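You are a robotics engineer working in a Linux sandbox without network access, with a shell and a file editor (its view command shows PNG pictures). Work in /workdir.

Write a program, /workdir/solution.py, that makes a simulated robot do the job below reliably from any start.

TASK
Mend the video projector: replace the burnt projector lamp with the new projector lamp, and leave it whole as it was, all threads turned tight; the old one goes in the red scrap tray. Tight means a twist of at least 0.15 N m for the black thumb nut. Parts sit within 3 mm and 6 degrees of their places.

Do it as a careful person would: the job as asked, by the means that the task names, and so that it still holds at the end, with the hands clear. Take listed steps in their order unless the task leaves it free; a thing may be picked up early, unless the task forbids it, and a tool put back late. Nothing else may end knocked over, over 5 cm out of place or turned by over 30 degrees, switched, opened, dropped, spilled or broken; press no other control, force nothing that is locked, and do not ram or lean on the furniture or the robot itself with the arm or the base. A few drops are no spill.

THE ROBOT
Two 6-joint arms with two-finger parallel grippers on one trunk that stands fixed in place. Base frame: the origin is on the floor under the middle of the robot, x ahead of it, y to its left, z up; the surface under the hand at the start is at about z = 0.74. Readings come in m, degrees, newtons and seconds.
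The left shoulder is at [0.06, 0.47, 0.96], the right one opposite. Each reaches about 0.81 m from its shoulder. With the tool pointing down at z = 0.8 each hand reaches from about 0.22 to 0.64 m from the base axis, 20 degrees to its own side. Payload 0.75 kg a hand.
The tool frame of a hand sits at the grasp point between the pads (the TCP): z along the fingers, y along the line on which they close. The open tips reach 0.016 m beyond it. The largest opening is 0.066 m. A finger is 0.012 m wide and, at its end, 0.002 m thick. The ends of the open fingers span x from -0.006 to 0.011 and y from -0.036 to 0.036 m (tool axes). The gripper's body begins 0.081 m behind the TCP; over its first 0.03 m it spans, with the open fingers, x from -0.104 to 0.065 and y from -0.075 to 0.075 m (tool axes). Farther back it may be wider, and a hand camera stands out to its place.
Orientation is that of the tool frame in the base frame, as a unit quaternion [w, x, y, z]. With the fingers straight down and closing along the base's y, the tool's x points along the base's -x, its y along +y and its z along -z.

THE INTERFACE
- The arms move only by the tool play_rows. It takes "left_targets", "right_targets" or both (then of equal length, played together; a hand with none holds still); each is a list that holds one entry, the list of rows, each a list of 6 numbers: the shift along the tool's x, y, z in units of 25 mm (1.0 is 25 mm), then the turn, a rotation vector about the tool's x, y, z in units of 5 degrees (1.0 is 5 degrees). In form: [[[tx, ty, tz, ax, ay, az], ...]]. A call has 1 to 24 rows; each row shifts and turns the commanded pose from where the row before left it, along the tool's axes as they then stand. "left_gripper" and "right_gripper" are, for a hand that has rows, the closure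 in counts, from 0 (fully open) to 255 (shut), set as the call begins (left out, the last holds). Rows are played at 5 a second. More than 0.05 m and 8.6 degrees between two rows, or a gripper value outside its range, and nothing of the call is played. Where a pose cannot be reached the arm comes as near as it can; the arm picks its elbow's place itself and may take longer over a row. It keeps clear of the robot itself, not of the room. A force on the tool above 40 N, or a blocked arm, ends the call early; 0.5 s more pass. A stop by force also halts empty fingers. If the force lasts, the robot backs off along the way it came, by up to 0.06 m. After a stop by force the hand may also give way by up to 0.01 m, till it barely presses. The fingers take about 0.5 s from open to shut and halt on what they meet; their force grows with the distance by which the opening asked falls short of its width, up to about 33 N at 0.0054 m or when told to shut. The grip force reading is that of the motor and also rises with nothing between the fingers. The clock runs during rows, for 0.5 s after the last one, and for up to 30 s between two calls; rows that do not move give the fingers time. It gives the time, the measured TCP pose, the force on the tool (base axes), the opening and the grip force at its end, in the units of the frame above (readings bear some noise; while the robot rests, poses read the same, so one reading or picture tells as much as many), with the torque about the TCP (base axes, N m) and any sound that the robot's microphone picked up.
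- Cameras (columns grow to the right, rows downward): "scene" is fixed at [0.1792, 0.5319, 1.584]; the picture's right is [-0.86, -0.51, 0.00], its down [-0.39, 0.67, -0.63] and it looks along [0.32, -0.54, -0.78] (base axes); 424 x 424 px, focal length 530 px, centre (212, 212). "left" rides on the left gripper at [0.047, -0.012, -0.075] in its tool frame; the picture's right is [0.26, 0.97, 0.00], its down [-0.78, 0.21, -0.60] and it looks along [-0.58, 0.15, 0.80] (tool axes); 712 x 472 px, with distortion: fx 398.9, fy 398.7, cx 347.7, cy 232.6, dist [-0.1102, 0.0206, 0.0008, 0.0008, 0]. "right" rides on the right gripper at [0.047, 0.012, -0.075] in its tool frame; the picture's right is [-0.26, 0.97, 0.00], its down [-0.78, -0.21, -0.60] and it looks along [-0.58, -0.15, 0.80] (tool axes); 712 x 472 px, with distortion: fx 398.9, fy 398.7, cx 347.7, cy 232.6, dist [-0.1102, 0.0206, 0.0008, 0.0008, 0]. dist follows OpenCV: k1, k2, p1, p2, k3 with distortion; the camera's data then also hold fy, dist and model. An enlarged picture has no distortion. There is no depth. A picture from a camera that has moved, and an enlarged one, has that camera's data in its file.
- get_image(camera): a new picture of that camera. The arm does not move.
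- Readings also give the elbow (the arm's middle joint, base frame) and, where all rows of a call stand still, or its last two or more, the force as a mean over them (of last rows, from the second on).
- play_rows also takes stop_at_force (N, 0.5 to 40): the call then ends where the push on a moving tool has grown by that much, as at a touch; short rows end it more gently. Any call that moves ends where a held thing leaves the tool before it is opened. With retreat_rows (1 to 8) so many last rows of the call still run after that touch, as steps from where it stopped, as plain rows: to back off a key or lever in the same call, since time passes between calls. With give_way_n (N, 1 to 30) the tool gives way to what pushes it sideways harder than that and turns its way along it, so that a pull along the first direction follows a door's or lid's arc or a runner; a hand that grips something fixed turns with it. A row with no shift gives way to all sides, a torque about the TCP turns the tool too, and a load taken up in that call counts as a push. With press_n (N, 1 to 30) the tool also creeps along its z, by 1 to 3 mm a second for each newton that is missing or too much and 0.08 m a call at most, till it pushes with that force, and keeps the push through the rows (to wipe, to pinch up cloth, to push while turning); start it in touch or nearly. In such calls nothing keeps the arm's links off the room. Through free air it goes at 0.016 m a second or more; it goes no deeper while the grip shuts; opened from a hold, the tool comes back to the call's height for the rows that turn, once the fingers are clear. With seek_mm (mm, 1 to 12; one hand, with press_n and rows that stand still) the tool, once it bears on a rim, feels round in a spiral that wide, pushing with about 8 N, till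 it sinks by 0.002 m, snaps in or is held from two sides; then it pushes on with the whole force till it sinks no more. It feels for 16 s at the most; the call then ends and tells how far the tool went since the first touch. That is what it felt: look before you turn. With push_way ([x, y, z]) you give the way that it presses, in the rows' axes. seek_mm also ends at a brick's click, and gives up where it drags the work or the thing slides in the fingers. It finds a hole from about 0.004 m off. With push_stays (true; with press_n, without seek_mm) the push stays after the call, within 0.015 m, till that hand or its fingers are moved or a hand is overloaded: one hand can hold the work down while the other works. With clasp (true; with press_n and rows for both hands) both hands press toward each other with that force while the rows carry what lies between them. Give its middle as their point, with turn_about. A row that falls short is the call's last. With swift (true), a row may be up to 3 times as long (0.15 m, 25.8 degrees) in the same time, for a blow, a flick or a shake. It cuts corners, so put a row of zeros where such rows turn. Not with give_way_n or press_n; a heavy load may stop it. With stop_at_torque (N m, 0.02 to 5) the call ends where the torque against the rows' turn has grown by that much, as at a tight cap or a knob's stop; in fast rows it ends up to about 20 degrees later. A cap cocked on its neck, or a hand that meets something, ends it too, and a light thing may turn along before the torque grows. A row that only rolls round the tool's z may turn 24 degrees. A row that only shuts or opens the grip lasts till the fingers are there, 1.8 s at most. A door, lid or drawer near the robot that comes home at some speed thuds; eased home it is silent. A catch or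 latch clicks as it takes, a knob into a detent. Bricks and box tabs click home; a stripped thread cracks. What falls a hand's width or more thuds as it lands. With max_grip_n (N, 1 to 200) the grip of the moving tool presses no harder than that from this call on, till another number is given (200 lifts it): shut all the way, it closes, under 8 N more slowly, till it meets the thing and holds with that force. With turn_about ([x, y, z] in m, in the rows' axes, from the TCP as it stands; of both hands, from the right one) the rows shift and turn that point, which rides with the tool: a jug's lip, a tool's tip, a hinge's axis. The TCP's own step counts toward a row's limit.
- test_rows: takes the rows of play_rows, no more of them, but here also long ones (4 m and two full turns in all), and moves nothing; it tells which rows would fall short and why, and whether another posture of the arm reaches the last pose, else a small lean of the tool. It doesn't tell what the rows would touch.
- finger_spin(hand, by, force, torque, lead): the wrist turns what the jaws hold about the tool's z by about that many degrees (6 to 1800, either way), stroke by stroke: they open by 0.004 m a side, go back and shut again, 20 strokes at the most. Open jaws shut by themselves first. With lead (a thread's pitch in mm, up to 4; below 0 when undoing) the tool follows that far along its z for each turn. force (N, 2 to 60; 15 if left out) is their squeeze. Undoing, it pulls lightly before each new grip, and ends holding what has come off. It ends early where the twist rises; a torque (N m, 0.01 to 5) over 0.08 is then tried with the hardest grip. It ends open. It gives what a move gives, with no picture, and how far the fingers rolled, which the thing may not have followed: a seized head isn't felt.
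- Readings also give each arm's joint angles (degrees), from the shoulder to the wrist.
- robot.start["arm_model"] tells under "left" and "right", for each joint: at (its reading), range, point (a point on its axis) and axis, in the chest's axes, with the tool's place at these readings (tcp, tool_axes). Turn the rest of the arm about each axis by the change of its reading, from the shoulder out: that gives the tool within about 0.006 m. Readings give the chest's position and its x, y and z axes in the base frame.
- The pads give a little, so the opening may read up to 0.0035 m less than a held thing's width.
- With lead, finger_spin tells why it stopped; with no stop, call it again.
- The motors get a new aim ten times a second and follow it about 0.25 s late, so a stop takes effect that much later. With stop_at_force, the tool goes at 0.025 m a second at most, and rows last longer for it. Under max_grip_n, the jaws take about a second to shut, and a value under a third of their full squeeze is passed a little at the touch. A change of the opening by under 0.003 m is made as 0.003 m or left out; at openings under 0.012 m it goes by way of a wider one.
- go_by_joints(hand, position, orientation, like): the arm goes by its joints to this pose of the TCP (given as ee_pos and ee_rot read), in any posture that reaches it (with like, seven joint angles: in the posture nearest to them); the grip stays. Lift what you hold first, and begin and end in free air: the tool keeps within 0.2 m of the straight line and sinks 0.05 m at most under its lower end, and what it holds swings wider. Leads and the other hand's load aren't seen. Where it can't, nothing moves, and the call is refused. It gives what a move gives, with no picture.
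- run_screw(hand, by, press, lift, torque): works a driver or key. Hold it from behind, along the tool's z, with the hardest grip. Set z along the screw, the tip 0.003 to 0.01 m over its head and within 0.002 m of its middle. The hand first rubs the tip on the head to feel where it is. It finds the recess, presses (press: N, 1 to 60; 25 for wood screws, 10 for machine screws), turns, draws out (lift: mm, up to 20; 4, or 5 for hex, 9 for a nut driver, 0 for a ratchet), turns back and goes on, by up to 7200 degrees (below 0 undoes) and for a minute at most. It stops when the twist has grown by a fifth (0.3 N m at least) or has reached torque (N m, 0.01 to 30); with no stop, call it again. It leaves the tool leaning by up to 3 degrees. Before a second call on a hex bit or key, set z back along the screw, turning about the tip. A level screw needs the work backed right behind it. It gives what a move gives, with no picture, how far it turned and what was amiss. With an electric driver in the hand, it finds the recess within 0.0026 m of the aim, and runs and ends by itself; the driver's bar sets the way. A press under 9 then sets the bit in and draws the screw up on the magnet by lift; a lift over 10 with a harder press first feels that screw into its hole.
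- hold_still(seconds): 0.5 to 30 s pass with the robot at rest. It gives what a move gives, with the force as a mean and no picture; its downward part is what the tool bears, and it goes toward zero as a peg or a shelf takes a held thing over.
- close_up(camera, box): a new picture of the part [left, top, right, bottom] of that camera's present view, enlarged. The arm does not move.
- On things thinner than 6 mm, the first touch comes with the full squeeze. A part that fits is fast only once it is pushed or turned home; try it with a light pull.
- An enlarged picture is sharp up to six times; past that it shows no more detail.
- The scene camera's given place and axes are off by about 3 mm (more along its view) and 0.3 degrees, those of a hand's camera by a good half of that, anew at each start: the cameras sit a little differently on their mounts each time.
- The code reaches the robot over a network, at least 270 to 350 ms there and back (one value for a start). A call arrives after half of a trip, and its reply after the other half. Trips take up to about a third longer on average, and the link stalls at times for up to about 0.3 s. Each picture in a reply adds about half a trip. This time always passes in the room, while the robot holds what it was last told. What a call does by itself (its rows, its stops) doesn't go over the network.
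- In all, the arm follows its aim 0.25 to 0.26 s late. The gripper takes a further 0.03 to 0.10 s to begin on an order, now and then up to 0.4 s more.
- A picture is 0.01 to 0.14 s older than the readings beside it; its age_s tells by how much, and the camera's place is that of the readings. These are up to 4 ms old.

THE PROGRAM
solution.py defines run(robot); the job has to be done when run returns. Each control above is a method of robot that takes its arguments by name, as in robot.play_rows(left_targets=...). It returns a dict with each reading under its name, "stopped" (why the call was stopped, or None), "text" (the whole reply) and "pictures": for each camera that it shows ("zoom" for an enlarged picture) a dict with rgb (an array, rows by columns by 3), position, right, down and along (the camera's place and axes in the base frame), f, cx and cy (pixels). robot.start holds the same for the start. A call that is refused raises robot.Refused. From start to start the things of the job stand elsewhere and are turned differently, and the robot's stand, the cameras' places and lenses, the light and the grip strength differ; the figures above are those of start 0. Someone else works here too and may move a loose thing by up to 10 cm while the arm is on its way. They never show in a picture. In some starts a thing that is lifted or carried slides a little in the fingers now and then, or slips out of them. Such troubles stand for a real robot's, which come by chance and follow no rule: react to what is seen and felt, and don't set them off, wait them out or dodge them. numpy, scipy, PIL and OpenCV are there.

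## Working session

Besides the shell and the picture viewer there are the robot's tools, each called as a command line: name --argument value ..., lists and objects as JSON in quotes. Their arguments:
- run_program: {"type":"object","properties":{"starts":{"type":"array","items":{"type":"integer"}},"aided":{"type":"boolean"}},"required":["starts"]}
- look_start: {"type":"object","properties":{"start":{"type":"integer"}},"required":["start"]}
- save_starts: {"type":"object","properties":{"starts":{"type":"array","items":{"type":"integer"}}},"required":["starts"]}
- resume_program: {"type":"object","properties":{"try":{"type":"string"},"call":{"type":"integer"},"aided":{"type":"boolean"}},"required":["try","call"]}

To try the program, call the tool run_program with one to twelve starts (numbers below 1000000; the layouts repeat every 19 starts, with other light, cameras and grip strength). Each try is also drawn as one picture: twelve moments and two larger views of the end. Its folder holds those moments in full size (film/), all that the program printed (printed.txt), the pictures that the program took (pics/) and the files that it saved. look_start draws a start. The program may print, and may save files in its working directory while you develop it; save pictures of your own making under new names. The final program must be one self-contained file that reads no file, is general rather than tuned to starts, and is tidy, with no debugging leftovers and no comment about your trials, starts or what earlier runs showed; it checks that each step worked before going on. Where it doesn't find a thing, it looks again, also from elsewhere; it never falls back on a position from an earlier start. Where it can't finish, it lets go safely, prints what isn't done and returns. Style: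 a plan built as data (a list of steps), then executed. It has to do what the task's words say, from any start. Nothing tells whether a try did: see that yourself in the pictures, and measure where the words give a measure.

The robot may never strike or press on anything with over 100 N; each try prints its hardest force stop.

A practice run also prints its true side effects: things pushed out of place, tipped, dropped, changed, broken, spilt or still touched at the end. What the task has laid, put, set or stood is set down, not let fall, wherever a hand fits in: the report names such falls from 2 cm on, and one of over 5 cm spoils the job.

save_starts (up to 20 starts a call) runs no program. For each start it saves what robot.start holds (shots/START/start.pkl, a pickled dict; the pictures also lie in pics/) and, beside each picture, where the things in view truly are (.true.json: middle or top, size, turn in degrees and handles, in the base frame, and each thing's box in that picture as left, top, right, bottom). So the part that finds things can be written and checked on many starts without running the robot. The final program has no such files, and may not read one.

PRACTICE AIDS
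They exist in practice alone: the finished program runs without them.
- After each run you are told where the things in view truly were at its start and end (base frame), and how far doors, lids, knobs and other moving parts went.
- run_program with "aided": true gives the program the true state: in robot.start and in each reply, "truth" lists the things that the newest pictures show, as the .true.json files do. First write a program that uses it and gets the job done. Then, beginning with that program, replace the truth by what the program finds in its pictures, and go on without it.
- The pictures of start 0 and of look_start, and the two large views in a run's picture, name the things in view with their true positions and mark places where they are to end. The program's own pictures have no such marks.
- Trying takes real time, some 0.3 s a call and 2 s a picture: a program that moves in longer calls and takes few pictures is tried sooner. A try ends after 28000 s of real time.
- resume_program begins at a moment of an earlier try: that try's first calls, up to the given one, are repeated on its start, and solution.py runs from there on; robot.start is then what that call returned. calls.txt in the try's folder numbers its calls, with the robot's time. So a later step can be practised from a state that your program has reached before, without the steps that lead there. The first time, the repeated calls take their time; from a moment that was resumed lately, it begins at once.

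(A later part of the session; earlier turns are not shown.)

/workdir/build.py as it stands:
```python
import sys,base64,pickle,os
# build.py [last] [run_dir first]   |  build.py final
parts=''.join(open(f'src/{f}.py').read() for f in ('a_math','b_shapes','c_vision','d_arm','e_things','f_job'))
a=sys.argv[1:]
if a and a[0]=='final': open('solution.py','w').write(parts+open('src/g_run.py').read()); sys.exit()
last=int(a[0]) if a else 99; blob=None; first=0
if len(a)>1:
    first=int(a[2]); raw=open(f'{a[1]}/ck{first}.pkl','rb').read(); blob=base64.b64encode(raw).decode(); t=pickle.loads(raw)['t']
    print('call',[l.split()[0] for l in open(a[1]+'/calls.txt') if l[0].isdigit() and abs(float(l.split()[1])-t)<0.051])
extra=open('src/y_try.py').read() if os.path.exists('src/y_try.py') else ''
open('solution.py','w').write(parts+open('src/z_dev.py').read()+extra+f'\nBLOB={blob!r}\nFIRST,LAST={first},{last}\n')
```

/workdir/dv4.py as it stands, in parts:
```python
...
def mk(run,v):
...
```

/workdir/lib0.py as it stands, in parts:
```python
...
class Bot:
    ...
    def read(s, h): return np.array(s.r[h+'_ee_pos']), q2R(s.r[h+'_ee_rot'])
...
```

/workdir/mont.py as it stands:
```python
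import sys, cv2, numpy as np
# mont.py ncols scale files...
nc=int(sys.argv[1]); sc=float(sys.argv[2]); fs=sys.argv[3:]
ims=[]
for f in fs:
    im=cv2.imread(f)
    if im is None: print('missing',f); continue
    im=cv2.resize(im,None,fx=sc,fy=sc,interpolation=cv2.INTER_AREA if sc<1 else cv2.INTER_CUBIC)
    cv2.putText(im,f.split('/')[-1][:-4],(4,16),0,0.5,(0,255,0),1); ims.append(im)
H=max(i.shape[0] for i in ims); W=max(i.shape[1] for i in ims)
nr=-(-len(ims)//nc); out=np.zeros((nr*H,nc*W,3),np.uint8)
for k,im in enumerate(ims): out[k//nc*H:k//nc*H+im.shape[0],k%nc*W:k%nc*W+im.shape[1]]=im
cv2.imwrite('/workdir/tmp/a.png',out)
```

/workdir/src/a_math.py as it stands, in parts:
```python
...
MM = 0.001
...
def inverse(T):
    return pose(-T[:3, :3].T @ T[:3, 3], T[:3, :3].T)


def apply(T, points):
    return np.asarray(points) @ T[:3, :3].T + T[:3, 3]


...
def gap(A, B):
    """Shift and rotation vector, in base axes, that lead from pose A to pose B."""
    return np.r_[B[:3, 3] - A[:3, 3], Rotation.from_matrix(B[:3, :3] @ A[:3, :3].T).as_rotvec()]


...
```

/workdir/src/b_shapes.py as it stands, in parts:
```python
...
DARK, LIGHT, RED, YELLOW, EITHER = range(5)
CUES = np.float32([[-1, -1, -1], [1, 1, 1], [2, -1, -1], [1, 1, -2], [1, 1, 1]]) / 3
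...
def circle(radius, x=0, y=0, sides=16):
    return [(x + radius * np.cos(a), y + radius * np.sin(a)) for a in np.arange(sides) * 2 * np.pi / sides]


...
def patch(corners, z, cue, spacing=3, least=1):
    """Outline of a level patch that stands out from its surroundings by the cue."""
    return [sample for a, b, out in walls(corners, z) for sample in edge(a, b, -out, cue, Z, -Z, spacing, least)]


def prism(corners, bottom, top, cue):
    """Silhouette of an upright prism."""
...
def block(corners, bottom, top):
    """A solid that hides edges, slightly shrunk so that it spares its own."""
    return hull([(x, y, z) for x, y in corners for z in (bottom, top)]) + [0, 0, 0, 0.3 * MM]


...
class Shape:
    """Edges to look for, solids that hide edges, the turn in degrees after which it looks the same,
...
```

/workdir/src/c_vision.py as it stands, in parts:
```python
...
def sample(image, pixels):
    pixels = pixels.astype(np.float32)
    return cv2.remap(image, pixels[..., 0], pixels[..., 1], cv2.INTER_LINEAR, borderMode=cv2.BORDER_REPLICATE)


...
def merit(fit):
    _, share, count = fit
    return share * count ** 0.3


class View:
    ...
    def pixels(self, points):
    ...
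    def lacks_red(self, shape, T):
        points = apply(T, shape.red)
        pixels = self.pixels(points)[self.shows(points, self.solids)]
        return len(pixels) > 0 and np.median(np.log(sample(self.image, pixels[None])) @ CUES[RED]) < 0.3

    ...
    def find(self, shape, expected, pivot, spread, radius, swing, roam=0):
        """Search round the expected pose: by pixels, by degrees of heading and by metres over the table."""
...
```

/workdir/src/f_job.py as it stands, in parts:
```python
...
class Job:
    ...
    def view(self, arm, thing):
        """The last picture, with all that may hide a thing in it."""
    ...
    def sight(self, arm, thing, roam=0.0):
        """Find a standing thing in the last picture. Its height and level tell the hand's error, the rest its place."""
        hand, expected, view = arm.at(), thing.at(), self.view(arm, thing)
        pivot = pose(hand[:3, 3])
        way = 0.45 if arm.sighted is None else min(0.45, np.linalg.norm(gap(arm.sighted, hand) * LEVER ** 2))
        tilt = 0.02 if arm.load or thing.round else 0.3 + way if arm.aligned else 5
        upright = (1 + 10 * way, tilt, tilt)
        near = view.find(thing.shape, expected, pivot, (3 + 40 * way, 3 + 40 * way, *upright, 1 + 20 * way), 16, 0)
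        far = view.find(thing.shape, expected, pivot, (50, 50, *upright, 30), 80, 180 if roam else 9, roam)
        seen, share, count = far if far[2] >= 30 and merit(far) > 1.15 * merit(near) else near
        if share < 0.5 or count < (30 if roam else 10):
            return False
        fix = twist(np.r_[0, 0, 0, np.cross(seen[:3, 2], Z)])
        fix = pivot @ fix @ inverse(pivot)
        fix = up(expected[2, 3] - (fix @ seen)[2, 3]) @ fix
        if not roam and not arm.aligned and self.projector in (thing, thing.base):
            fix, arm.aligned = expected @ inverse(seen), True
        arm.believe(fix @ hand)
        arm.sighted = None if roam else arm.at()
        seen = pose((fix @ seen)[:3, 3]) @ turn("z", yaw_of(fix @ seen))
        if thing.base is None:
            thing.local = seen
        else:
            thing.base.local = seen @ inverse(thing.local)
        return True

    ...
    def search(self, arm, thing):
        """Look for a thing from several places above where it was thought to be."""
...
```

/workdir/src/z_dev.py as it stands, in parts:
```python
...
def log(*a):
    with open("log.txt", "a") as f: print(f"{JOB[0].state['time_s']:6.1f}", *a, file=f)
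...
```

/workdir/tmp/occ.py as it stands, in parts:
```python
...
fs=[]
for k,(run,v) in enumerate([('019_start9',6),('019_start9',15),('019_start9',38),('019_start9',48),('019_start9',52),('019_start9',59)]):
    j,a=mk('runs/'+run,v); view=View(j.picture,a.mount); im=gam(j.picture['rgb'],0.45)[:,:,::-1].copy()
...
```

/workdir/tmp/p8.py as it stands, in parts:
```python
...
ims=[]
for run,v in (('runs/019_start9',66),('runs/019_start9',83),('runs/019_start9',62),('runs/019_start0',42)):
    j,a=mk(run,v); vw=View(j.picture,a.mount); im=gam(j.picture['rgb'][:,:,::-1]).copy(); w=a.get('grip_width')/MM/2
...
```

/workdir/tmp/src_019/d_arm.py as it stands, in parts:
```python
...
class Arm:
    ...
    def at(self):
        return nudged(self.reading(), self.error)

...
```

View /workdir/tmp/a.png

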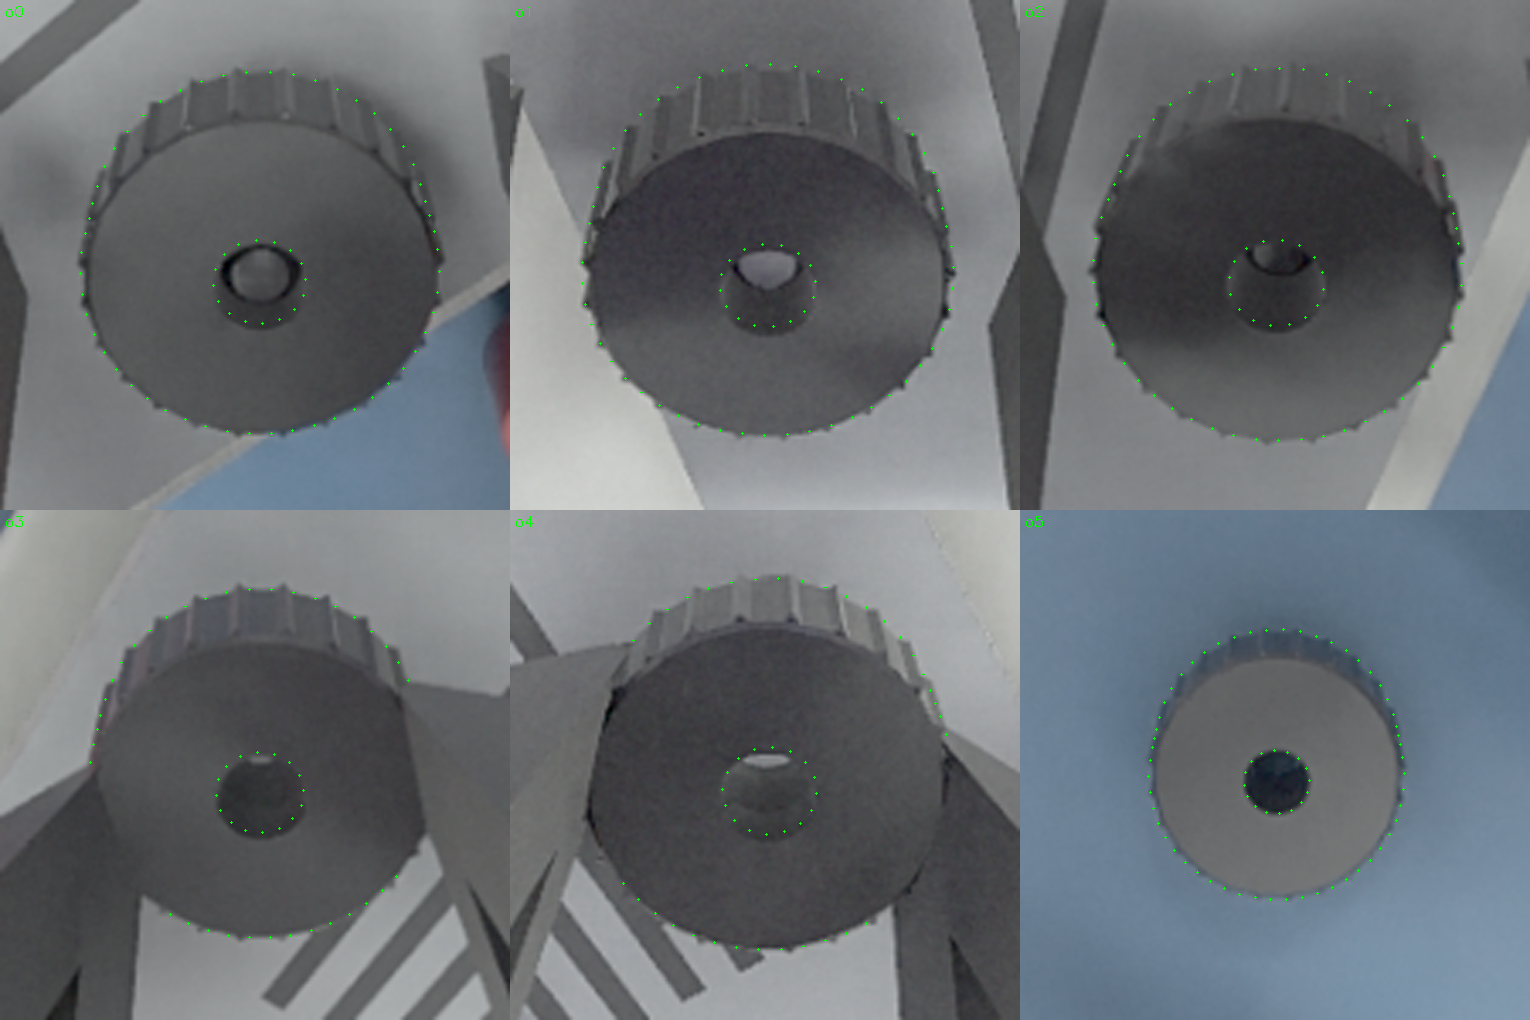

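```bash
cd /workdir; cat > tmp/c.py <<'E'
exec(open('dv4.py').read())
import re
cases=[]
for run in ['019_start9','019_start0','019_start18','019_start3','019_start6']:
    L=open(f'runs/{run}/log.txt').read().split('\n'); nut=None
    for i,l in enumerate(L):
        if '=====' in l:
            m=re.search(r"(undo|tighten) \['(.*)'\]",l); nut=m and m.group(2); act=m and m.group(1); k=0
        m=re.search(r'v(\d+) sight . cover',l)
        if nut and m and ('stroke' in L[i+1] or 'stroke' in L[i+2]):
            k+=1
            if k<=2 or k==8:
                j,a=mk('runs/'+run,int(m.group(1))); t=j.things[nut]; j.sight(a,j.cover); cases.append((j,a,t,j.view(a,t),act,k))
for r,z0,z1 in [(12.6,6,14),(12.7,5.3,13.3),(12.7,5.6,13.6),(12.65,5.5,13.7)]:
    S=Shape([prism(circle(r,sides=96),z0,z1,DARK)],[block(circle(12),6,13)],0); out=[]
    for j,a,t,v,act,k in cases:
        T,share,c=v.find(S,t.at(),t.at(),(10,10,10,.1,.1,1),10,0); d=apply(inverse(t.seat)@inverse(j.projector.at()),T[:3,3])
        dt=(j.projector.at()[:3,:3]@(d*[1,1,0]))@a.at()[:3,:3]
        out.append((act=='undo',k,dt[0]*1e3,dt[1]*1e3,(d[2]-t.local[2,3]+t.seat[2,3])*1e3,share))
    o=np.array(out)
    for k in (1,2,8): m=o[(o[:,0]==1)&(o[:,1]==k)][:,2:]; print(r,z0,z1,k,m.mean(0),m.std(0))
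E
python3 tmp/c.py
```

```text
12.6 6 14 1 [0.67 0.03 0.37 0.57] [0.31 0.15 0.45 0.07]
12.6 6 14 2 [0.56 0.30 0.18 0.55] [0.60 0.48 0.47 0.07]
12.6 6 14 8 [0.56 0.47 0.23 0.57] [0.71 0.81 0.40 0.07]
12.7 5.3 13.3 1 [ 0.35 -0.03  0.44  0.57] [0.25 0.13 0.44 0.06]
12.7 5.3 13.3 2 [0.24 0.25 0.26 0.55] [0.60 0.50 0.48 0.08]
12.7 5.3 13.3 8 [0.27 0.43 0.34 0.57] [0.70 0.83 0.42 0.07]
12.7 5.6 13.6 1 [ 0.33 -0.03  0.11  0.57] [0.25 0.13 0.47 0.08]
12.7 5.6 13.6 2 [0.25 0.26 0.00 0.54] [0.60 0.51 0.46 0.08]
12.7 5.6 13.6 8 [0.28 0.42 0.04 0.58] [0.70 0.83 0.45 0.07]
12.65 5.5 13.7 1 [ 0.42 -0.00  0.23  0.56] [0.25 0.13 0.41 0.06]
12.65 5.5 13.7 2 [0.31 0.28 0.05 0.54] [0.56 0.50 0.43 0.07]
12.65 5.5 13.7 8 [0.30 0.45 0.06 0.58] [0.69 0.83 0.41 0.07]
```

```bash
cd /workdir; cat > sub.py <<'E'
def sub(f,a,b):
    f='/workdir/src/'+[x for x in __import__('os').listdir('/workdir/src') if x[0]==f][0]
    s=open(f).read(); assert s.count(a)==1,(f,a,s.count(a)); open(f,'w').write(s.replace(a,b))
E
python3 - <<'E'
from sub import sub
sub('b','NUT = Shape([prism(circle(12.6, sides=48), 6, 14, DARK), patch(circle(3.3), 14, DARK)], [block(circle(12), 6, 13.5)], 0)','NUT = Shape([prism(circle(12.7, sides=72), 5.5, 13.6, DARK)], [block(circle(12), 6, 13)], 0)')
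sub('c','''        good = found & (np.abs(offset - J @ change) < 1.2) & (not self.lacks_red(shape, T))''','''        allowed = np.maximum(1.2, 0.45 * MM * self.focal[0] / np.linalg.norm(apply(T, points) - self.eye, axis=1))
        good = found & (np.abs(offset - J @ change) < allowed) & (not self.lacks_red(shape, T))''')
E
sed -i 's/for r,z0,z1 in .*/for r,z0,z1 in [(12.7,5.5,13.6)]:/; s/sides=96/sides=72/' tmp/c.py; python3 tmp/c.py
cat > tmp/d.py <<'E'
exec(open('dv4.py').read())
import re
for run in ['019_start9','019_start0','019_start3','019_start6','019_start18']:
    for l in open(f'runs/{run}/log.txt'):
        m=re.search(r'v(\d+) sight . tray',l)
        if m:
            v=int(m.group(1)); j,a=mk('runs/'+run,v)
            if run!='019_start9' and a.load: j.tray.local=t0
            b=j.tray.at(); ok=j.sight(a,j.tray,0 if 'FAIL' in l and last_ok else 0.13); last_ok=not a.load
            if not a.load: t0=j.tray.at()
            print(run,v,bool(a.load),ok,gap(b,j.tray.at())[:2]*1e3,l[26:50])
E
python3 tmp/d.py
```

```text
12.7 5.5 13.6 1 [ 0.33 -0.03  0.07  0.64] [0.25 0.12 0.45 0.09]
12.7 5.5 13.6 2 [0.26 0.20 0.02 0.58] [0.58 0.50 0.52 0.08]
12.7 5.5 13.6 8 [0.25 0.45 0.02 0.63] [0.66 0.83 0.49 0.06]
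019_start9 4 False True [ 8.95 -4.11] .40/50 0.67/83 OK err [ 
019_start9 38 True True [-0.45  0.33] .74/14 0.65/13 FAIL err 
019_start9 39 True False [0.00 0.00] .62/18 0.79/26 FAIL err 
019_start9 40 True False [0.00 0.00] .00/0 0.00/0 FAIL err [-
019_start9 41 True True [-0.24  1.39] .81/30 0.76/28 OK err [-
019_start0 4 False True [  3.38 -10.89] .65/81 0.65/81 OK err [ 
019_start0 39 True False [0.00 0.00] .84/31 0.73/27 OK err [-
019_start0 40 True False [0.00 0.00] .62/21 0.76/26 FAIL err 
019_start0 41 True False [0.00 0.00] .66/23 0.92/34 OK err [-
019_start0 43 True False [0.00 0.00] .20/7 0.75/12 FAIL err [
019_start0 44 True True [-146.86  -27.49] .14/6 0.73/40 OK err [-0
019_start0 46 True True [-5.50  8.06] .03/1 0.00/0 FAIL err [-
019_start0 47 True False [0.00 0.00] .03/1 0.61/20 FAIL err [
019_start0 48 True False [0.00 0.00] .00/0 0.00/0 FAIL err [-
019_start0 49 True False [0.00 0.00] .00/0 0.73/30 OK err [-0
019_start3 3 False True [3.08 4.94] .66/76 0.65/75 OK err [ 
019_start3 37 True True [ 9.43 -2.43] .80/28 0.77/27 FAIL err 
019_start3 38 True False [0.00 0.00] .71/24 0.77/30 OK err [-
019_start3 40 True True [ 2.32 -3.42] .21/8 0.83/30 OK err [-1
019_start3 41 True False [0.00 0.00] .71/27 0.76/29 FAIL err 
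019_start3 42 True False [0.00 0.00] .35/17 0.69/27 FAIL err 
019_start3 43 True False [0.00 0.00] .33/13 0.50/22 FAIL err 
019_start3 44 True False [0.00 0.00] .34/13 0.66/23 FAIL err 
019_start3 45 True False [0.00 0.00] .00/0 0.61/36 OK err [-1
019_start3 47 True False [0.00 0.00] .00/0 0.00/0 FAIL err [-
019_start3 48 True False [0.00 0.00] .00/0 0.45/20 FAIL err [
019_start3 49 True False [0.00 0.00] .03/1 0.47/20 FAIL err [
019_start3 50 True False [0.00 0.00] .05/2 0.60/33 OK err [-1
019_start6 3 False True [ 2.86 -7.51] .61/76 0.64/79 OK err [ 
019_start6 39 True True [6.41 0.56] .76/22 0.72/21 FAIL err 
019_start6 40 True False [0.00 0.00] .64/21 0.72/21 FAIL err 
019_start6 41 True False [0.00 0.00] .00/0 0.72/39 OK err [ 0
019_start6 43 True True [1.96 9.37] .73/22 0.87/26 FAIL err 
019_start6 44 True False [0.00 0.00] .38/12 0.69/22 FAIL err 
019_start6 45 True False [0.00 0.00] .00/0 0.00/0 FAIL err [ 
019_start6 46 True True [-81.41 170.34] .42/13 0.72/38 OK err [ 
019_start6 48 True False [0.00 0.00] .00/0 0.00/0 FAIL err [ 
019_start6 49 True False [0.00 0.00] .68/17 0.40/26 FAIL err 
019_start6 50 True False [0.00 0.00] .00/0 0.45/25 FAIL err [
019_start6 51 True False [0.00 0.00] .00/0 0.36/24 FAIL err [
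019_start6 52 True False [0.00 0.00] .00/0 0.41/22 FAIL err [
019_start6 53 True False [0.00 0.00] .72/18 0.76/22 FAIL err 
019_start18 3 False True [4.69 8.40] .68/84 0.71/88 OK err [ 
019_start18 37 True True [ 5.57 -6.26] .79/26 0.79/26 FAIL err 
019_start18 38 True False [0.00 0.00] .61/20 0.83/29 FAIL err 
019_start18 39 True False [0.00 0.00] .00/0 0.67/38 OK err [-3
019_start18 41 True False [0.00 0.00] .79/27 0.85/29 FAIL err 
019_start18 42 True False [0.00 0.00] .34/12 0.75/33 OK err [-
```

```bash
cd /workdir; python3 mont.py 3 0.6 runs/019_start0/v044.jpg runs/019_start6/v046.jpg runs/019_start0/v039.jpg
```

```text
(no output)
```

View /workdir/tmp/a.png

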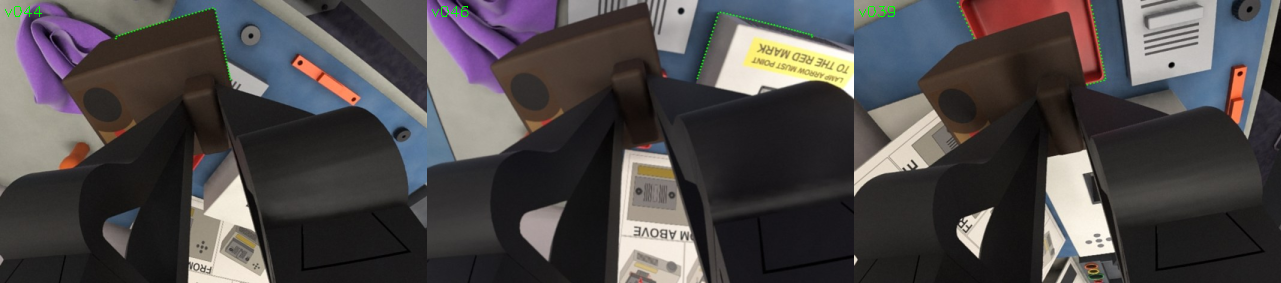

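```bash
cd /workdir; python3 - <<'E'
from sub import sub
sub('c','''        return len(pixels) > 0 and np.median(np.log(sample(self.image, pixels[None])) @ CUES[RED]) < 0.3''','''        return len(pixels) < 3 or np.median(np.log(sample(self.image, pixels[None])) @ CUES[RED]) < 0.3''')
sub('c','''(not self.lacks_red(shape, T))''','''(not (len(shape.red) and self.lacks_red(shape, T)))''')
sub('f','''far if far[2] >= 30 and merit(far) > 1.15 * merit(near) else near
        if share < 0.5 or count < (30 if roam else 10):''','''far if far[2] >= sure and merit(far) > 1.15 * merit(near) else near
        if share < 0.5 or count < (sure if roam else 10):''')
sub('f','''        upright = (1 + 10 * way, tilt, tilt)
''','''        upright, sure = (1 + 10 * way, tilt, tilt), 18 if len(thing.shape.red) else 30
''')
E
python3 tmp/d.py | grep "True True"; python3 build.py
```

```text
019_start9 38 True True [-0.45  0.33] .74/14 0.65/13 FAIL err 
019_start9 41 True True [-0.24  1.39] .81/30 0.76/28 OK err [-
019_start0 39 True True [ 2.27 14.34] .84/31 0.73/27 OK err [-
019_start0 40 True True [-0.48 -0.33] .62/21 0.76/26 FAIL err 
019_start0 41 True True [-3.39 10.67] .66/23 0.92/34 OK err [-
019_start0 43 True True [-1.44  7.49] .20/7 0.75/12 FAIL err [
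019_start0 46 True True [-5.50  8.06] .03/1 0.00/0 FAIL err [-
019_start3 37 True True [ 9.43 -2.43] .80/28 0.77/27 FAIL err 
019_start3 38 True True [ 8.06 -0.09] .71/24 0.77/30 OK err [-
019_start3 40 True True [ 2.32 -3.42] .21/8 0.83/30 OK err [-1
019_start3 47 True True [81.38 -6.09] .00/0 0.00/0 FAIL err [-
019_start6 39 True True [6.41 0.56] .76/22 0.72/21 FAIL err 
019_start6 40 True True [ 2.80 13.83] .64/21 0.72/21 FAIL err 
019_start6 43 True True [1.96 9.37] .73/22 0.87/26 FAIL err 
019_start18 37 True True [ 5.57 -6.26] .79/26 0.79/26 FAIL err 
019_start18 38 True True [ 3.89 -5.28] .61/20 0.83/29 FAIL err 
```

run_program --starts '[0,5,18,6]'

```text
start 0: the program ran to its end; ended at 1235 s after 738 calls; force stops 0; side effects: pj lamp is still touched; picture: runs/020_start0/film.png
truly, at the start (base frame, m): new projector lamp middle [0.446, 0.273, 0.786], turned 65.0 degrees; grey lamp cover middle [0.447, -0.035, 0.848], turned -90.0 degrees; black thumb nut middle [0.447, 0.021, 0.858], turned -90.0 degrees; black thumb nut middle [0.447, -0.091, 0.858], turned -90.0 degrees; red scrap tray top [0.497, -0.225, 0.756], turned 90.0 degrees; video projector middle [0.439, 0.02, 0.807], turned -90.0 degrees; blue screen spray middle [0.272, -0.34, 0.795], turned -90.0 degrees; red scrap tray middle [0.497, -0.225, 0.766], turned -90.0 degrees; yellow swab tube middle [0.268, -0.398, 0.78], turned -90.0 degrees; green polish jar middle [0.272, 0.362, 0.769], turned -90.0 degrees; blue job board middle [0.507, 0.01, 0.746], turned -90.0 degrees; purple screen cloth middle [0.413, -0.4, 0.759], its own corners [[0.345, -0.31, 0.759], [0.418, -0.392, 0.741], [0.466, -0.446, 0.741], [0.441, -0.297, 0.74]], 24% lying open; red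 screen brush middle [0.268, 0.422, 0.785], turned -90.0 degrees; orange dust blower middle [0.582, -0.355, 0.792], turned -90.0 degrees; projector leaflet middle [0.682, 0.01, 0.885], turned -90.0 degrees
truly, at the end (base frame, m): new projector lamp middle [0.452, -0.03, 0.866], turned -87.0 degrees; orange retaining bar middle [0.283, -0.064, 0.761], turned -90.0 degrees; grey lamp cover middle [0.355, -0.216, 0.77], turned -90.0 degrees; black thumb nut middle [0.263, 0.131, 0.759], turned -90.0 degrees; black thumb nut middle [0.267, -0.2, 0.759], turned -6.0 degrees; video projector middle [0.439, 0.02, 0.807], turned -90.0 degrees; blue job board middle [0.507, 0.01, 0.746], turned -90.0 degrees; red screen brush middle [0.268, 0.422, 0.785], turned -90.0 degrees; red scrap tray middle [0.497, -0.225, 0.766], turned -90.0 degrees; projector leaflet middle [0.682, 0.01, 0.885], turned -90.0 degrees; green polish jar middle [0.272, 0.362, 0.769], turned -90.0 degrees; screen care caddy middle [0.452, 0.435, 0.755], turned -90.0 degrees; grey replacement remote middle [0.337, 0.655, 0.749], turned 2.0 degrees; blue screen spray middle [0.272, -0.34, 0.795], turned -90.0 degrees; orange dust blower middle [0.582, -0.355, 0.792], turned -90.0 degrees; purple screen cloth middle [0.413, -0.4, 0.759], its own corners [[0.345, -0.31, 0.759], [0.418, -0.392, 0.741], [0.466, -0.446, 0.741], [0.441, -0.297, 0.74]], 24% lying open
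8 fit ['new lamp'] the new lamp doesn't go into its place
8 fit ['new lamp'] the right hand doesn't come up
8 fit ['new lamp'] the right hand doesn't come up

start 5: the program ran to its end; ended at 828 s after 457 calls; force stops 0; side effects: pj cover is still touched; picture: runs/020_start5/film.png
truly, at the start (base frame, m): new projector lamp middle [0.438, 0.373, 0.786], turned -9.0 degrees; grey lamp cover middle [0.447, 0.065, 0.848], turned -90.0 degrees; black thumb nut middle [0.447, 0.121, 0.858], turned -90.0 degrees; black thumb nut middle [0.447, 0.009, 0.858], turned -90.0 degrees; red scrap tray top [0.497, -0.125, 0.756], turned 90.0 degrees; video projector middle [0.439, 0.12, 0.807], turned -90.0 degrees; blue screen spray middle [0.272, -0.24, 0.795], turned -90.0 degrees; red scrap tray middle [0.497, -0.125, 0.766], turned -90.0 degrees; yellow swab tube middle [0.268, -0.298, 0.78], turned -90.0 degrees; green polish jar middle [0.272, 0.462, 0.769], turned -90.0 degrees; blue job board middle [0.507, 0.11, 0.746], turned -90.0 degrees; purple screen cloth middle [0.413, -0.3, 0.759], its own corners [[0.345, -0.21, 0.759], [0.418, -0.292, 0.741], [0.466, -0.346, 0.741], [0.441, -0.197, 0.74]], 24% lying open; red screen brush middle [0.268, 0.522, 0.785], turned -90.0 degrees; orange dust blower middle [0.582, -0.255, 0.792], turned -90.0 degrees; projector leaflet middle [0.682, 0.11, 0.885], turned -90.0 degrees; screen care caddy middle [0.452, 0.535, 0.755], turned -90.0 degrees
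truly, at the end (base frame, m): orange retaining bar middle [0.466, 0.049, 0.839], turned -87.0 degrees; grey lamp cover middle [0.426, 0.057, 0.866], turned -72.0 degrees; black thumb nut middle [0.266, 0.171, 0.759], turned -24.0 degrees; black thumb nut middle [0.269, 0.233, 0.759], turned -70.0 degrees; burnt projector lamp middle [0.497, -0.124, 0.79], turned -89.0 degrees; red scrap tray top [0.497, -0.125, 0.756], turned 90.0 degrees; video projector middle [0.455, 0.103, 0.807], turned -87.0 degrees; blue job board middle [0.507, 0.11, 0.746], turned -90.0 degrees; red scrap tray middle [0.497, -0.125, 0.766], turned -90.0 degrees; projector leaflet middle [0.682, 0.11, 0.885], turned -90.0 degrees; yellow swab tube middle [0.268, -0.298, 0.78], turned -90.0 degrees; purple screen cloth middle [0.413, -0.3, 0.759], its own corners [[0.345, -0.21, 0.759], [0.418, -0.292, 0.741], [0.466, -0.346, 0.741], [0.441, -0.197, 0.74]], 24% lying open; blue screen spray middle [0.272, -0.24, 0.795], turned -90.0 degrees; orange dust blower middle [0.582, -0.255, 0.792], turned -90.0 degrees
7 scrap ['old lamp'] the old lamp isn't where it was
10 fit ['cover'] the cover has left the fingers
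10 fit ['cover'] the cover is out of reach
10 fit ['cover'] the cover is out of reach

start 18: the program ran to its end; ended at 1941 s after 1235 calls; force stops 0; side effects: none; picture: runs/020_start18/film.png
truly, at the start (base frame, m): new projector lamp middle [0.508, 0.206, 0.786], turned 22.0 degrees; grey lamp cover middle [0.497, -0.085, 0.848], turned -90.0 degrees; black thumb nut middle [0.497, -0.029, 0.858], turned -90.0 degrees; black thumb nut middle [0.497, -0.141, 0.858], turned -90.0 degrees; red scrap tray top [0.547, -0.275, 0.756], turned 90.0 degrees; video projector middle [0.489, -0.03, 0.807], turned -90.0 degrees; blue screen spray middle [0.322, -0.39, 0.795], turned -90.0 degrees; red scrap tray middle [0.547, -0.275, 0.766], turned -90.0 degrees; blue job board middle [0.557, -0.04, 0.746], turned -90.0 degrees; yellow swab tube middle [0.318, -0.448, 0.78], turned -90.0 degrees; purple screen cloth middle [0.463, -0.45, 0.759], its own corners [[0.395, -0.36, 0.759], [0.468, -0.442, 0.741], [0.516, -0.496, 0.741], [0.491, -0.347, 0.74]], 24% lying open; green polish jar middle [0.322, 0.312, 0.769], turned -90.0 degrees; red screen brush middle [0.318, 0.372, 0.785], turned -90.0 degrees; orange dust blower middle [0.632, -0.405, 0.792], turned -90.0 degrees; projector leaflet middle [0.732, -0.04, 0.885], turned -90.0 degrees
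truly, at the end (base frame, m): new projector lamp middle [0.498, -0.084, 0.812], turned -90.0 degrees; orange retaining bar middle [0.499, -0.085, 0.839], turned -90.0 degrees; grey lamp cover middle [0.498, -0.085, 0.848], turned -90.0 degrees; black thumb nut middle [0.498, -0.029, 0.86], turned -78.0 degrees; black thumb nut middle [0.499, -0.141, 0.858], turned -67.0 degrees; burnt projector lamp middle [0.547, -0.276, 0.79], turned -90.0 degrees; red scrap tray top [0.547, -0.275, 0.756], turned 90.0 degrees; blue screen spray middle [0.322, -0.39, 0.795], turned -90.0 degrees; yellow swab tube middle [0.318, -0.448, 0.78], turned -90.0 degrees; purple screen cloth middle [0.463, -0.45, 0.759], its own corners [[0.395, -0.36, 0.759], [0.468, -0.442, 0.741], [0.516, -0.496, 0.741], [0.491, -0.347, 0.74]], 24% lying open; red scrap tray middle [0.547, -0.275, 0.766], turned -90.0 degrees; orange dust blower middle [0.632, -0.405, 0.792], turned -90.0 degrees
7 scrap ['old lamp'] the old lamp isn't where it was
The right nut is tight at 0.20 N m.
The left nut is tight at 0.23 N m.

start 6: the program ran to its end; ended at 2997 s after 1868 calls; force stops 4, the hardest at 45 N; side effects: none; picture: runs/020_start6/film.png
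truly, at the start (base frame, m): new projector lamp middle [0.593, 0.176, 0.786], turned -108.0 degrees; grey lamp cover middle [0.497, -0.135, 0.848], turned -90.0 degrees; black thumb nut middle [0.497, -0.079, 0.858], turned -90.0 degrees; black thumb nut middle [0.497, -0.191, 0.858], turned -90.0 degrees; red scrap tray top [0.547, -0.325, 0.756], turned 90.0 degrees; video projector middle [0.489, -0.08, 0.807], turned -90.0 degrees; green polish jar middle [0.322, 0.262, 0.769], turned -90.0 degrees; red screen brush middle [0.318, 0.322, 0.785], turned -90.0 degrees; blue job board middle [0.557, -0.09, 0.746], turned -90.0 degrees; blue screen spray middle [0.322, -0.44, 0.795], turned -90.0 degrees; screen care caddy middle [0.502, 0.335, 0.755], turned -90.0 degrees; yellow swab tube middle [0.318, -0.498, 0.78], turned -90.0 degrees; projector leaflet middle [0.732, -0.09, 0.885], turned -90.0 degrees; red scrap tray middle [0.547, -0.325, 0.766], turned -90.0 degrees
truly, at the end (base frame, m): new projector lamp middle [0.512, -0.117, 0.812], turned -91.0 degrees; orange retaining bar middle [0.513, -0.118, 0.839], turned -91.0 degrees; grey lamp cover middle [0.512, -0.117, 0.848], turned -91.0 degrees; black thumb nut middle [0.514, -0.062, 0.858], turned 130.0 degrees; black thumb nut middle [0.511, -0.174, 0.858], turned -36.0 degrees; burnt projector lamp middle [0.549, -0.328, 0.79], turned -89.0 degrees; blue screen spray middle [0.322, -0.44, 0.795], turned -90.0 degrees; yellow swab tube middle [0.318, -0.498, 0.78], turned -90.0 degrees; purple screen cloth middle [0.463, -0.5, 0.759], its own corners [[0.395, -0.41, 0.759], [0.468, -0.492, 0.741], [0.516, -0.546, 0.741], [0.491, -0.397, 0.74]], 24% lying open; green polish jar middle [0.322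, 0.262, 0.769], turned -90.0 degrees; grey replacement remote middle [0.387, 0.555, 0.749], turned 2.0 degrees; screen care caddy middle [0.502, 0.335, 0.755], turned -90.0 degrees; red scrap tray middle [0.547, -0.325, 0.766], turned -90.0 degrees; red tape gun middle [0.461, 0.66, 0.769], turned 0.0 degrees; orange dust blower middle [0.632, -0.455, 0.792], turned -90.0 degrees
3 undo ['left nut'] the right arm was stopped in row 3 (right hand): the force on the tool passed its limit at 44 N (the readings are from after the stop); the commanded pose is now the measured one
3 undo ['left nut'] the right hand doesn't come up
The right nut is tight at 0.29 N m.
13 fit ['left nut'] the right arm was stopped in row 11 (right hand): the force on the tool passed its limit at 40 N (the readings are from after the stop); the commanded pose is now the measured one
13 fit ['left nut'] the right arm was stopped in row 3 (right hand): the force on the tool passed its limit at 45 N (the readings are from after the stop); the commanded pose is now the measured one
14 tighten ['left nut'] the left nut doesn't get tight
The left nut is tight at 0.31 N m.
```

```bash
cd /workdir; sed -n '1,45p' runs/020_start0/log.txt | cut -c1-150; echo ...; sed -n '/===== 7/,$p' runs/020_start0/log.txt | cut -c1-150 | head -90
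```

```text
   0.0 ===== 0 survey []
  10.5 v002 sight l new lamp 0.11/25 0.09/9 FAIL err [0.0 0.0 0.0][0.0 0.0 0.0] moved [0.0 0.0] 0.0
  14.6 v003 sight l new lamp 0.25/23 0.00/0 FAIL err [0.0 0.0 0.0][0.0 0.0 0.0] moved [0.0 0.0] 0.0
  19.5 v004 sight l new lamp 0.18/19 0.83/171 OK err [0.0 0.0 1.5][ 4.5  1.3 -0.0] moved [-35.0  21.9] 156.0
  27.1 v005 sight r tray 0.60/74 0.64/79 OK err [ 0.0  0.0 -3.4][ 1.0 -2.0 -0.0] moved [  3.0 -11.6] 1.0
  27.1 ===== 1 undo ['right nut']
  27.1   grip right nut ('right', 0, 0)
  30.8 v006 sight r cover 0.56/129 0.67/160 OK err [6.6 9.1 0.2][ 1.1 -2.9 -0.8] moved [ 0.0 -0.0] 0.0
  36.2 v007 sight r cover 0.76/118 0.79/123 OK err [6.6 9.1 0.1][ 0.9 -2.4 -0.8] moved [-0.2  0.2] 0.5
  36.2 v007 stands right nut 0.68/53 [ 0.0  0.2 -0.2][-0.0  0.0 -0.0]
  40.0   settle True 2 [-0.1  1.8 -1.5][-0.1 -0.1 -0.3]
  45.1   sink 3 [-0.1 -0.7  0.7][-0.2 -0.4 -0.2] F [1.6, 0.6, 2.3]
  49.9   stroke 0.91 rise 0.7 [-0.2  0.6  0.2] w 0.0222 M -0.06
  56.8 v008 sight r cover 0.78/125 0.79/127 OK err [6.6 9.1 0.2][ 0.8 -2.3 -0.8] moved [-0.1 -0.2] -0.1
  56.8 v008 stands right nut 0.65/51 [0.0 0.2 0.1][-0.0  0.0 -0.0]
  62.5   sink 3 [-0.3  0.1  0.6][-0.5  0.4  0.6] F [1.5, 1.4, 2.9]
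  67.2   stroke 0.91 rise 1.6 [-0.1 -0.1  0.1] w 0.0232 M -0.09
  74.7 v009 sight r cover 0.81/127 0.79/124 OK err [6.6 9.1 0.5][ 0.9 -2.3 -0.8] moved [-0.8 -1.0] -0.0
  74.7 v009 stands right nut 0.64/50 [0.1 0.2 0.1][-0.0  0.0 -0.0]
  77.1   settle True 1 [-0.6 -0.4 -0.9][-0.2  0.3 -0.7]
  83.6   sink 4 [ 0.1 -0.2 -1.1][-0.2  0.1  0.1] F [1.5, 1.6, 2.1]
  88.2   stroke 0.91 rise 2.6 [-0.3  0.8  0.6] w 0.0238 M -0.06
  95.5 v010 sight r cover 0.79/117 0.79/117 OK err [6.6 9.1 0.3][ 0.8 -2.3 -0.8] moved [1.0 1.1] -0.0
  95.5 v010 stands right nut 0.69/54 [ 0.1  0.2 -0.0][-0.0  0.0 -0.0]
  97.7   settle True 1 [-0.0 -1.1 -0.1][-0.1  0.0 -0.5]
 102.7   sink 3 [-1.2  0.3 -0.6][0.2 0.3 0.0] F [-3.1, -3.4, 1.4]
 107.4   stroke 0.91 rise 3.5 [ 1.6  0.0 -0.1] w 0.023 M -0.08
 114.8 v011 sight r cover 0.82/137 0.81/136 OK err [6.6 9.1 0.3][ 0.9 -2.3 -0.8] moved [-1.4 -0.9] 0.4
 114.8 v011 stands right nut 0.55/43 [ 0.1  0.2 -0.2][-0.0  0.0 -0.0]
 120.5   sink 3 [-0.2 -0.3 -2.4][0.1 0.5 0.1] F [-1.1, -1.2, 1.0]
 125.2   stroke 0.91 rise 4.1 [-0.8  0.3  0.9] w 0.022 M -0.11
 132.5 v012 sight r cover 0.73/114 0.78/123 OK err [6.6 9.1 0.4][ 0.8 -2.3 -0.8] moved [0.6 0.0] -0.4
 132.5 v012 stands right nut 0.55/43 [0.1 0.2 0.2][-0.0  0.0 -0.0]
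 138.4   sink 3 [-0.7 -0.7  0.8][-0.2  0.2 -0.2] F [-2.6, -2.9, 0.5]
 143.1   stroke 0.91 rise 5.2 [-0.6  0.6  0.4] w 0.023 M -0.05
 150.3 v013 sight r cover 0.77/119 0.79/122 OK err [6.6 9.1 0.5][ 0.8 -2.2 -0.8] moved [0.5 0.7] 0.2
 150.3 v013 stands right nut 0.63/49 [0.1 0.2 0.0][-0.0  0.0 -0.0]
 152.6   settle True 1 [-0.7 -0.5 -0.4][-0.4  0.3 -0.5]
 158.0   sink 3 [-0.5 -0.4  0.6][ 0.1 -0.3 -0.1] F [-0.5, 0.1, 1.7]
 162.8   stroke 0.91 rise 6.0 [-0.4 -0.2  0.5] w 0.0238 M -0.06
 170.4 v014 sight r cover 0.81/125 0.81/125 OK err [6.6 9.1 0.6][ 0.7 -2.2 -0.8] moved [ 0.1 -0.1] -0.1
 170.4 v014 stands right nut 0.64/50 [0.0 0.1 0.2][-0.0  0.0  0.0]
 172.8   settle True 1 [-0.7 -0.6 -1.3][-0.6  0.3 -0.7]
 179.1   sink 4 [ 0.5  0.2 -1.2][-0.1 -0.3  0.2] F [0.7, 1.9, 1.3]
 183.8   stroke 0.91 rise 6.0 [-0.1  0.2  1.6] w 0.0238 M -0.05
...
 547.8 ===== 7 scrap ['old lamp']
 547.8   grip old lamp ('right', 0, 90)
 547.8   grip old lamp ('right', 3, 90)
 556.6 v044 sight r projector 0.65/232 0.66/238 OK err [6.6 9.1 0.1][ 1.0 -2.8 -0.8] moved [-1.2 -0.5] 0.2
 559.5 v045 sight r projector 0.59/158 0.56/150 OK err [ 6.6  9.1 -0.0][ 0.9 -2.8 -0.8] moved [0.0 0.1] 0.1
 563.8   settle True 2 [1.2 1.1 0.7][ 0.1 -0.0  0.2]
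 570.3   sink 4 [-1.4 -1.2 -2.7][-0.6  0.6  0.0] F [-6.7, -6.5, 1.4]
 576.6 v046 load old lamp 0.58/54 0.62/58 OK change [-0.8  0.4  0.5][-0.3 -0.1  0.0]
 582.3 v047 sight r tray 0.67/24 0.58/21 OK err [ 6.6  9.1 -3.9][ 0.9 -2.8 -0.8] moved [ 7.4 12.0] -0.8
 584.3 v048 sight r tray 0.76/26 0.79/27 OK err [ 6.6  9.1 -4.1][ 0.9 -2.8 -0.8] moved [ 0.4 -0.2] 0.1
 586.9 v049 load old lamp 0.42/39 0.71/66 OK change [-0.2 -1.0  0.9][ 0.8 -0.1  0.0]
 589.2   settle True 1 [-2.7  0.3 -0.2][ 0.1  0.2 -0.1]
 605.6   sink 10 [ 0.7  0.9 -6.0][ 0.2 -0.2  0.4] F [-3.0, -0.8, 8.2]
 611.0 v050 sight r old lamp 0.68/105 0.61/94 OK err [6.6 9.1 2.5][ 0.8 -2.7 -0.8] moved [11.8  0.9] 0.3
 611.0 v050 sight r tray 0.68/41 0.66/40 OK err [6.6 9.1 1.6][ 0.8 -2.7 -0.8] moved [-0.9  3.3] 0.2
 611.0 ===== 8 fit ['new lamp']
 611.0   grip new lamp ('right', 3, 90)
 611.0   grip new lamp None
 611.0   grip new lamp ('left', 0, 90)
 624.1 v051 sight l new lamp 0.69/81 0.67/78 OK err [-3.8  6.8 -0.4][ 4.0  1.7 -0.4] moved [3.1 6.3] 0.8
 626.7 v052 sight l new lamp 0.72/78 0.72/78 OK err [-3.8  6.8 -0.4][ 3.8  1.8 -0.4] moved [ 0.2 -0.5] 0.4
 632.5   settle True 3 [-0.5  0.3 -0.6][-0.2  0.1 -0.1]
 637.6   sink 3 [-1.9  1.0 -0.7][0.2 0.6 0.1] F [0.3, 0.0, 0.5]
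 642.7 v053 load new lamp 0.65/71 0.75/82 OK change [ 0.5 -0.3  1.1][-0.0  1.0  0.4]
 642.7   grip new lamp ('right', 3, 90)
 642.7   spot new lamp [-165.0  105.0]
 657.2 v054 load new lamp 0.72/79 0.72/79 OK change [ 0.0 -0.0 -0.1][ 0.0 -0.1  0.0]
 664.0   sink 4 [ 0.0 -0.4  0.8][-0.1 -0.4 -0.2] F [-1.2, 3.3, 7.7]
 669.3 v055 sight l new lamp 0.82/119 0.83/121 OK err [-3.8  6.8 -1.0][ 3.5  2.1 -0.4] moved [-0.5  0.0] -0.2
 669.3   grip new lamp ('right', 3, 90)
 682.4 v056 sight r new lamp 0.65/130 0.68/135 OK err [ 6.6  9.1 -0.9][ 0.9 -2.7 -0.8] moved [ 0.1 -2.1] -1.8
 684.9 v057 sight r new lamp 0.68/99 0.66/96 OK err [ 6.6  9.1 -0.4][ 0.9 -2.7 -0.8] moved [-0.1 -0.2] 0.1
 687.1   settle True 1 [ 1.4 -0.6 -2.1][-0.5 -0.3  0.4]
 692.0   sink 3 [-0.2 -0.1  0.9][-0.0 -0.1 -0.4] F [-0.5, 0.1, 1.7]
 697.2 v058 load new lamp 0.60/71 0.69/81 OK change [-0.3  0.2  0.7][-0.2  0.0 -0.3]
 705.6 v059 sight r projector 0.70/93 0.65/87 OK err [6.6 9.1 0.1][ 0.9 -2.7 -0.8] moved [0.8 0.4] -0.3
 705.6 v059 load new lamp 0.59/70 0.60/71 OK change [-0.0 -0.0  0.1][-0.0 -0.0  0.0]
 712.6   settle True 3 [0.2 0.7 2.2][0.3 0.6 0.2]
 712.6 v060 load new lamp 0.48/57 0.58/68 OK change [ 0.5  2.0 -1.6][-1.5  0.3  0.3]
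 712.6 v060 sight r projector 0.38/53 0.50/71 OK err [6.6 9.1 0.6][ 0.9 -2.7 -0.8] moved [-0.4  1.3] 0.2
 721.8   settle True 6 [-0.0  0.5  1.0][ 0.1 -0.0 -0.1]
 734.1   sink 9 [ 1.3 -0.3 49.8][ 0.5 -0.7  0.1] F [4.1, 4.1, 7.4]
 736.9 v061 load new lamp 0.55/65 0.57/67 OK change [ 0.1  0.3 -0.3][-0.2 -0.0  0.0]
 736.9 v061 sight r projector 0.55/77 0.52/72 OK err [6.6 9.1 0.4][ 0.9 -2.7 -0.8] moved [-0.2  0.0] -0.0
 745.9   settle True 6 [-0.5 -0.1  1.4][ 0.3 -0.1 -0.2]
 751.3   sink 4 [ 1.1 -0.3 50.2][-0.1 -0.4  0.6] F [3.7, 3.9, 8.5]
 754.1 v062 load new lamp 0.49/58 0.57/67 OK change [ 0.5  2.0 -1.8][-1.5  0.7  0.8]
 754.1 v062 sight r projector 0.49/69 0.51/72 FAIL err [6.6 9.1 0.4][ 0.9 -2.7 -0.8] moved [0.0 0.0] 0.0
 766.2   settle False 8 [-1.3 -1.5  1.7][-0.3  0.2  0.1]
 772.4   sink 4 [ 0.5  0.4 52.5][-0.0 -0.3  0.3] F [5.0, 5.1, 7.8]
 775.2 v063 load new lamp 0.17/22 0.50/62 OK change [3.3 0.8 4.2][-0.6  2.8  0.1]
 775.2 v063 sight r projector 0.53/72 0.52/71 OK err [6.6 9.1 0.6][ 0.9 -2.7 -0.8] moved [ 0.1 -0.1] -0.0
 788.2   settle False 9 [ 2.2  1.6 -1.6][ 0.4 -0.7  0.5]
 794.0   sink 4 [ 1.6  0.4 54.9][ 0.3 -0.5 -0.3] F [4.0, 4.4, 8.9]
 796.8 v064 load new lamp 0.33/40 0.48/61 OK change [-3.3 -0.3  1.7][ 0.1 -3.1 -0.2]
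 796.8 v064 sight r projector 0.45/61 0.50/70 OK err [6.6 9.1 0.9][ 0.9 -2.7 -0.8] moved [-0.3  0.2] -0.0
 799.0   settle True 1 [ 0.2 -0.1 -0.3][-0.2 -0.1 -0.2]
 806.9   sink 5 [-5.0 -0.3 43.7][-0.4 -0.1  0.1] F [-4.0, -2.7, 14.1]
 815.0   settle True 3 [-0.3  0.0 -2.8][ 0.2 -0.5  0.1]
 815.0 v065 load new lamp 0.28/35 0.44/54 OK change [ 1.5  0.4 -4.6][-0.2  1.2  0.5]
 815.0 v065 sight r projector 0.50/66 0.52/68 OK err [6.6 9.1 0.4][ 0.9 -2.7 -0.8] moved [ 0.8 -1.8] 0.1
 820.1   settle True 3 [-0.1 -0.1 -1.3][-0.4 -0.1 -0.2]
 829.8   sink 7 [ 0.3  1.1 52.0][ 0.0 -0.3 -0.0] F [1.6, 4.2, 8.1]
 832.6 v066 load new lamp 0.47/58 0.52/63 OK change [ 1.2 -0.2 -0.2][0.2 0.7 0.0]
 832.6 v066 sight r projector 0.48/66 0.48/66 FAIL err [6.6 9.1 0.4][ 0.9 -2.7 -0.8] moved [0.0 0.0] 0.0
 835.0   settle True 1 [0.3 0.5 1.1][-0.2 -0.0  0.4]
 841.1   sink 4 [ 0.7 -0.9 52.7][ 0.2  0.1 -0.0] F [1.5, 1.6, 7.1]
 844.0 v067 load new lamp 0.44/54 0.48/59 OK change [ 0.1  0.2 -0.3][-0.1  0.3 -0.0]
 844.0 v067 sight r projector 0.43/55 0.46/61 FAIL err [6.6 9.1 0.4][ 0.9 -2.7 -0.8] moved [0.0 0.0] 0.0
 852.1   settle True 5 [-0.2  0.4 -2.2][-0.4  0.5  0.0]
 860.0   sink 5 [ 0.2  1.2 52.4][-0.2 -0.0 -0.0] F [4.0, 6.7, 7.3]
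 864.5   settle True 1 [-0.5  1.3  0.8][ 0.0 -0.1  0.3]
 864.5 v068 load new lamp 0.41/50 0.48/58 OK change [ 0.3  0.9 -0.3][-0.6  1.0  0.8]
 864.5 v068 sight r projector 0.42/53 0.49/65 FAIL err [6.6 9.1 0.4][ 0.9 -2.7 -0.8] moved [0.0 0.0] 0.0
 875.0   settle True 7 [0.1 0.2 1.4][-0.8 -0.2 -0.0]
 882.5   sink 5 [ 0.5 -0.2 52.9][-0.4 -0.2 -0.1] F [2.4, 2.8, 7.7]
 885.4 v069 load new lamp 0.43/52 0.53/64 OK change [ 1.5  0.4 -1.0][-0.2  1.4 -0.1]
 885.4 v069 sight r projector 0.48/63 0.52/69 FAIL err [6.6 9.1 0.4][ 0.9 -2.7 -0.8] moved [0.0 0.0] 0.0
 887.6   settle True 1 [ 0.4 -0.2 -1.8][ 0.0 -0.4 -0.1]
 895.1   sink 5 [ 1.1  1.0 53.6][ 0.8 -0.2 -0.0] F [-0.4, -1.9, 8.0]
 902.4   settle True 2 [0.1 0.3 1.4][ 0.4 -0.5  0.1]
 902.4 v070 load new lamp 0.26/31 0.39/47 FAIL change [0.0 0.0 0.0][0.0 0.0 0.0]
 902.4 v070 sight r projector 0.54/61 0.54/65 OK err [6.6 9.1 1.0][ 0.9 -2.7 -0.8] moved [-0.5  0.3] 0.1
 907.6   settle True 3 [-0.0  0.1  1.4][-0.2 -0.4 -0.2]
 918.1   sink 7 [-1.1  0.9 52.1][-1.2 -2.0  0.4] F [-1.1, 1.9, 8.7]
 923.7   settle True 1 [-1.0  0.6  1.4][-0.1 -0.5  0.4]
 923.7 v071 load new lamp 0.48/58 0.46/57 OK change [-0.4  0.3  0.8][-0.1 -0.3  0.1]
 923.7 v071 sight r projector 0.49/61 0.47/59 FAIL err [6.6 9.1 1.0][ 0.9 -2.7 -0.8] moved [0.0 0.0] 0.0
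 934.4   settle True 7 [0.3 0.3 1.8][ 0.7 -0.4 -0.1]
 939.2   sink 3 [ 2.2 -1.6 55.5][ 1.3 -0.2 -0.0] F [2.3, 0.3, 11.1]
```

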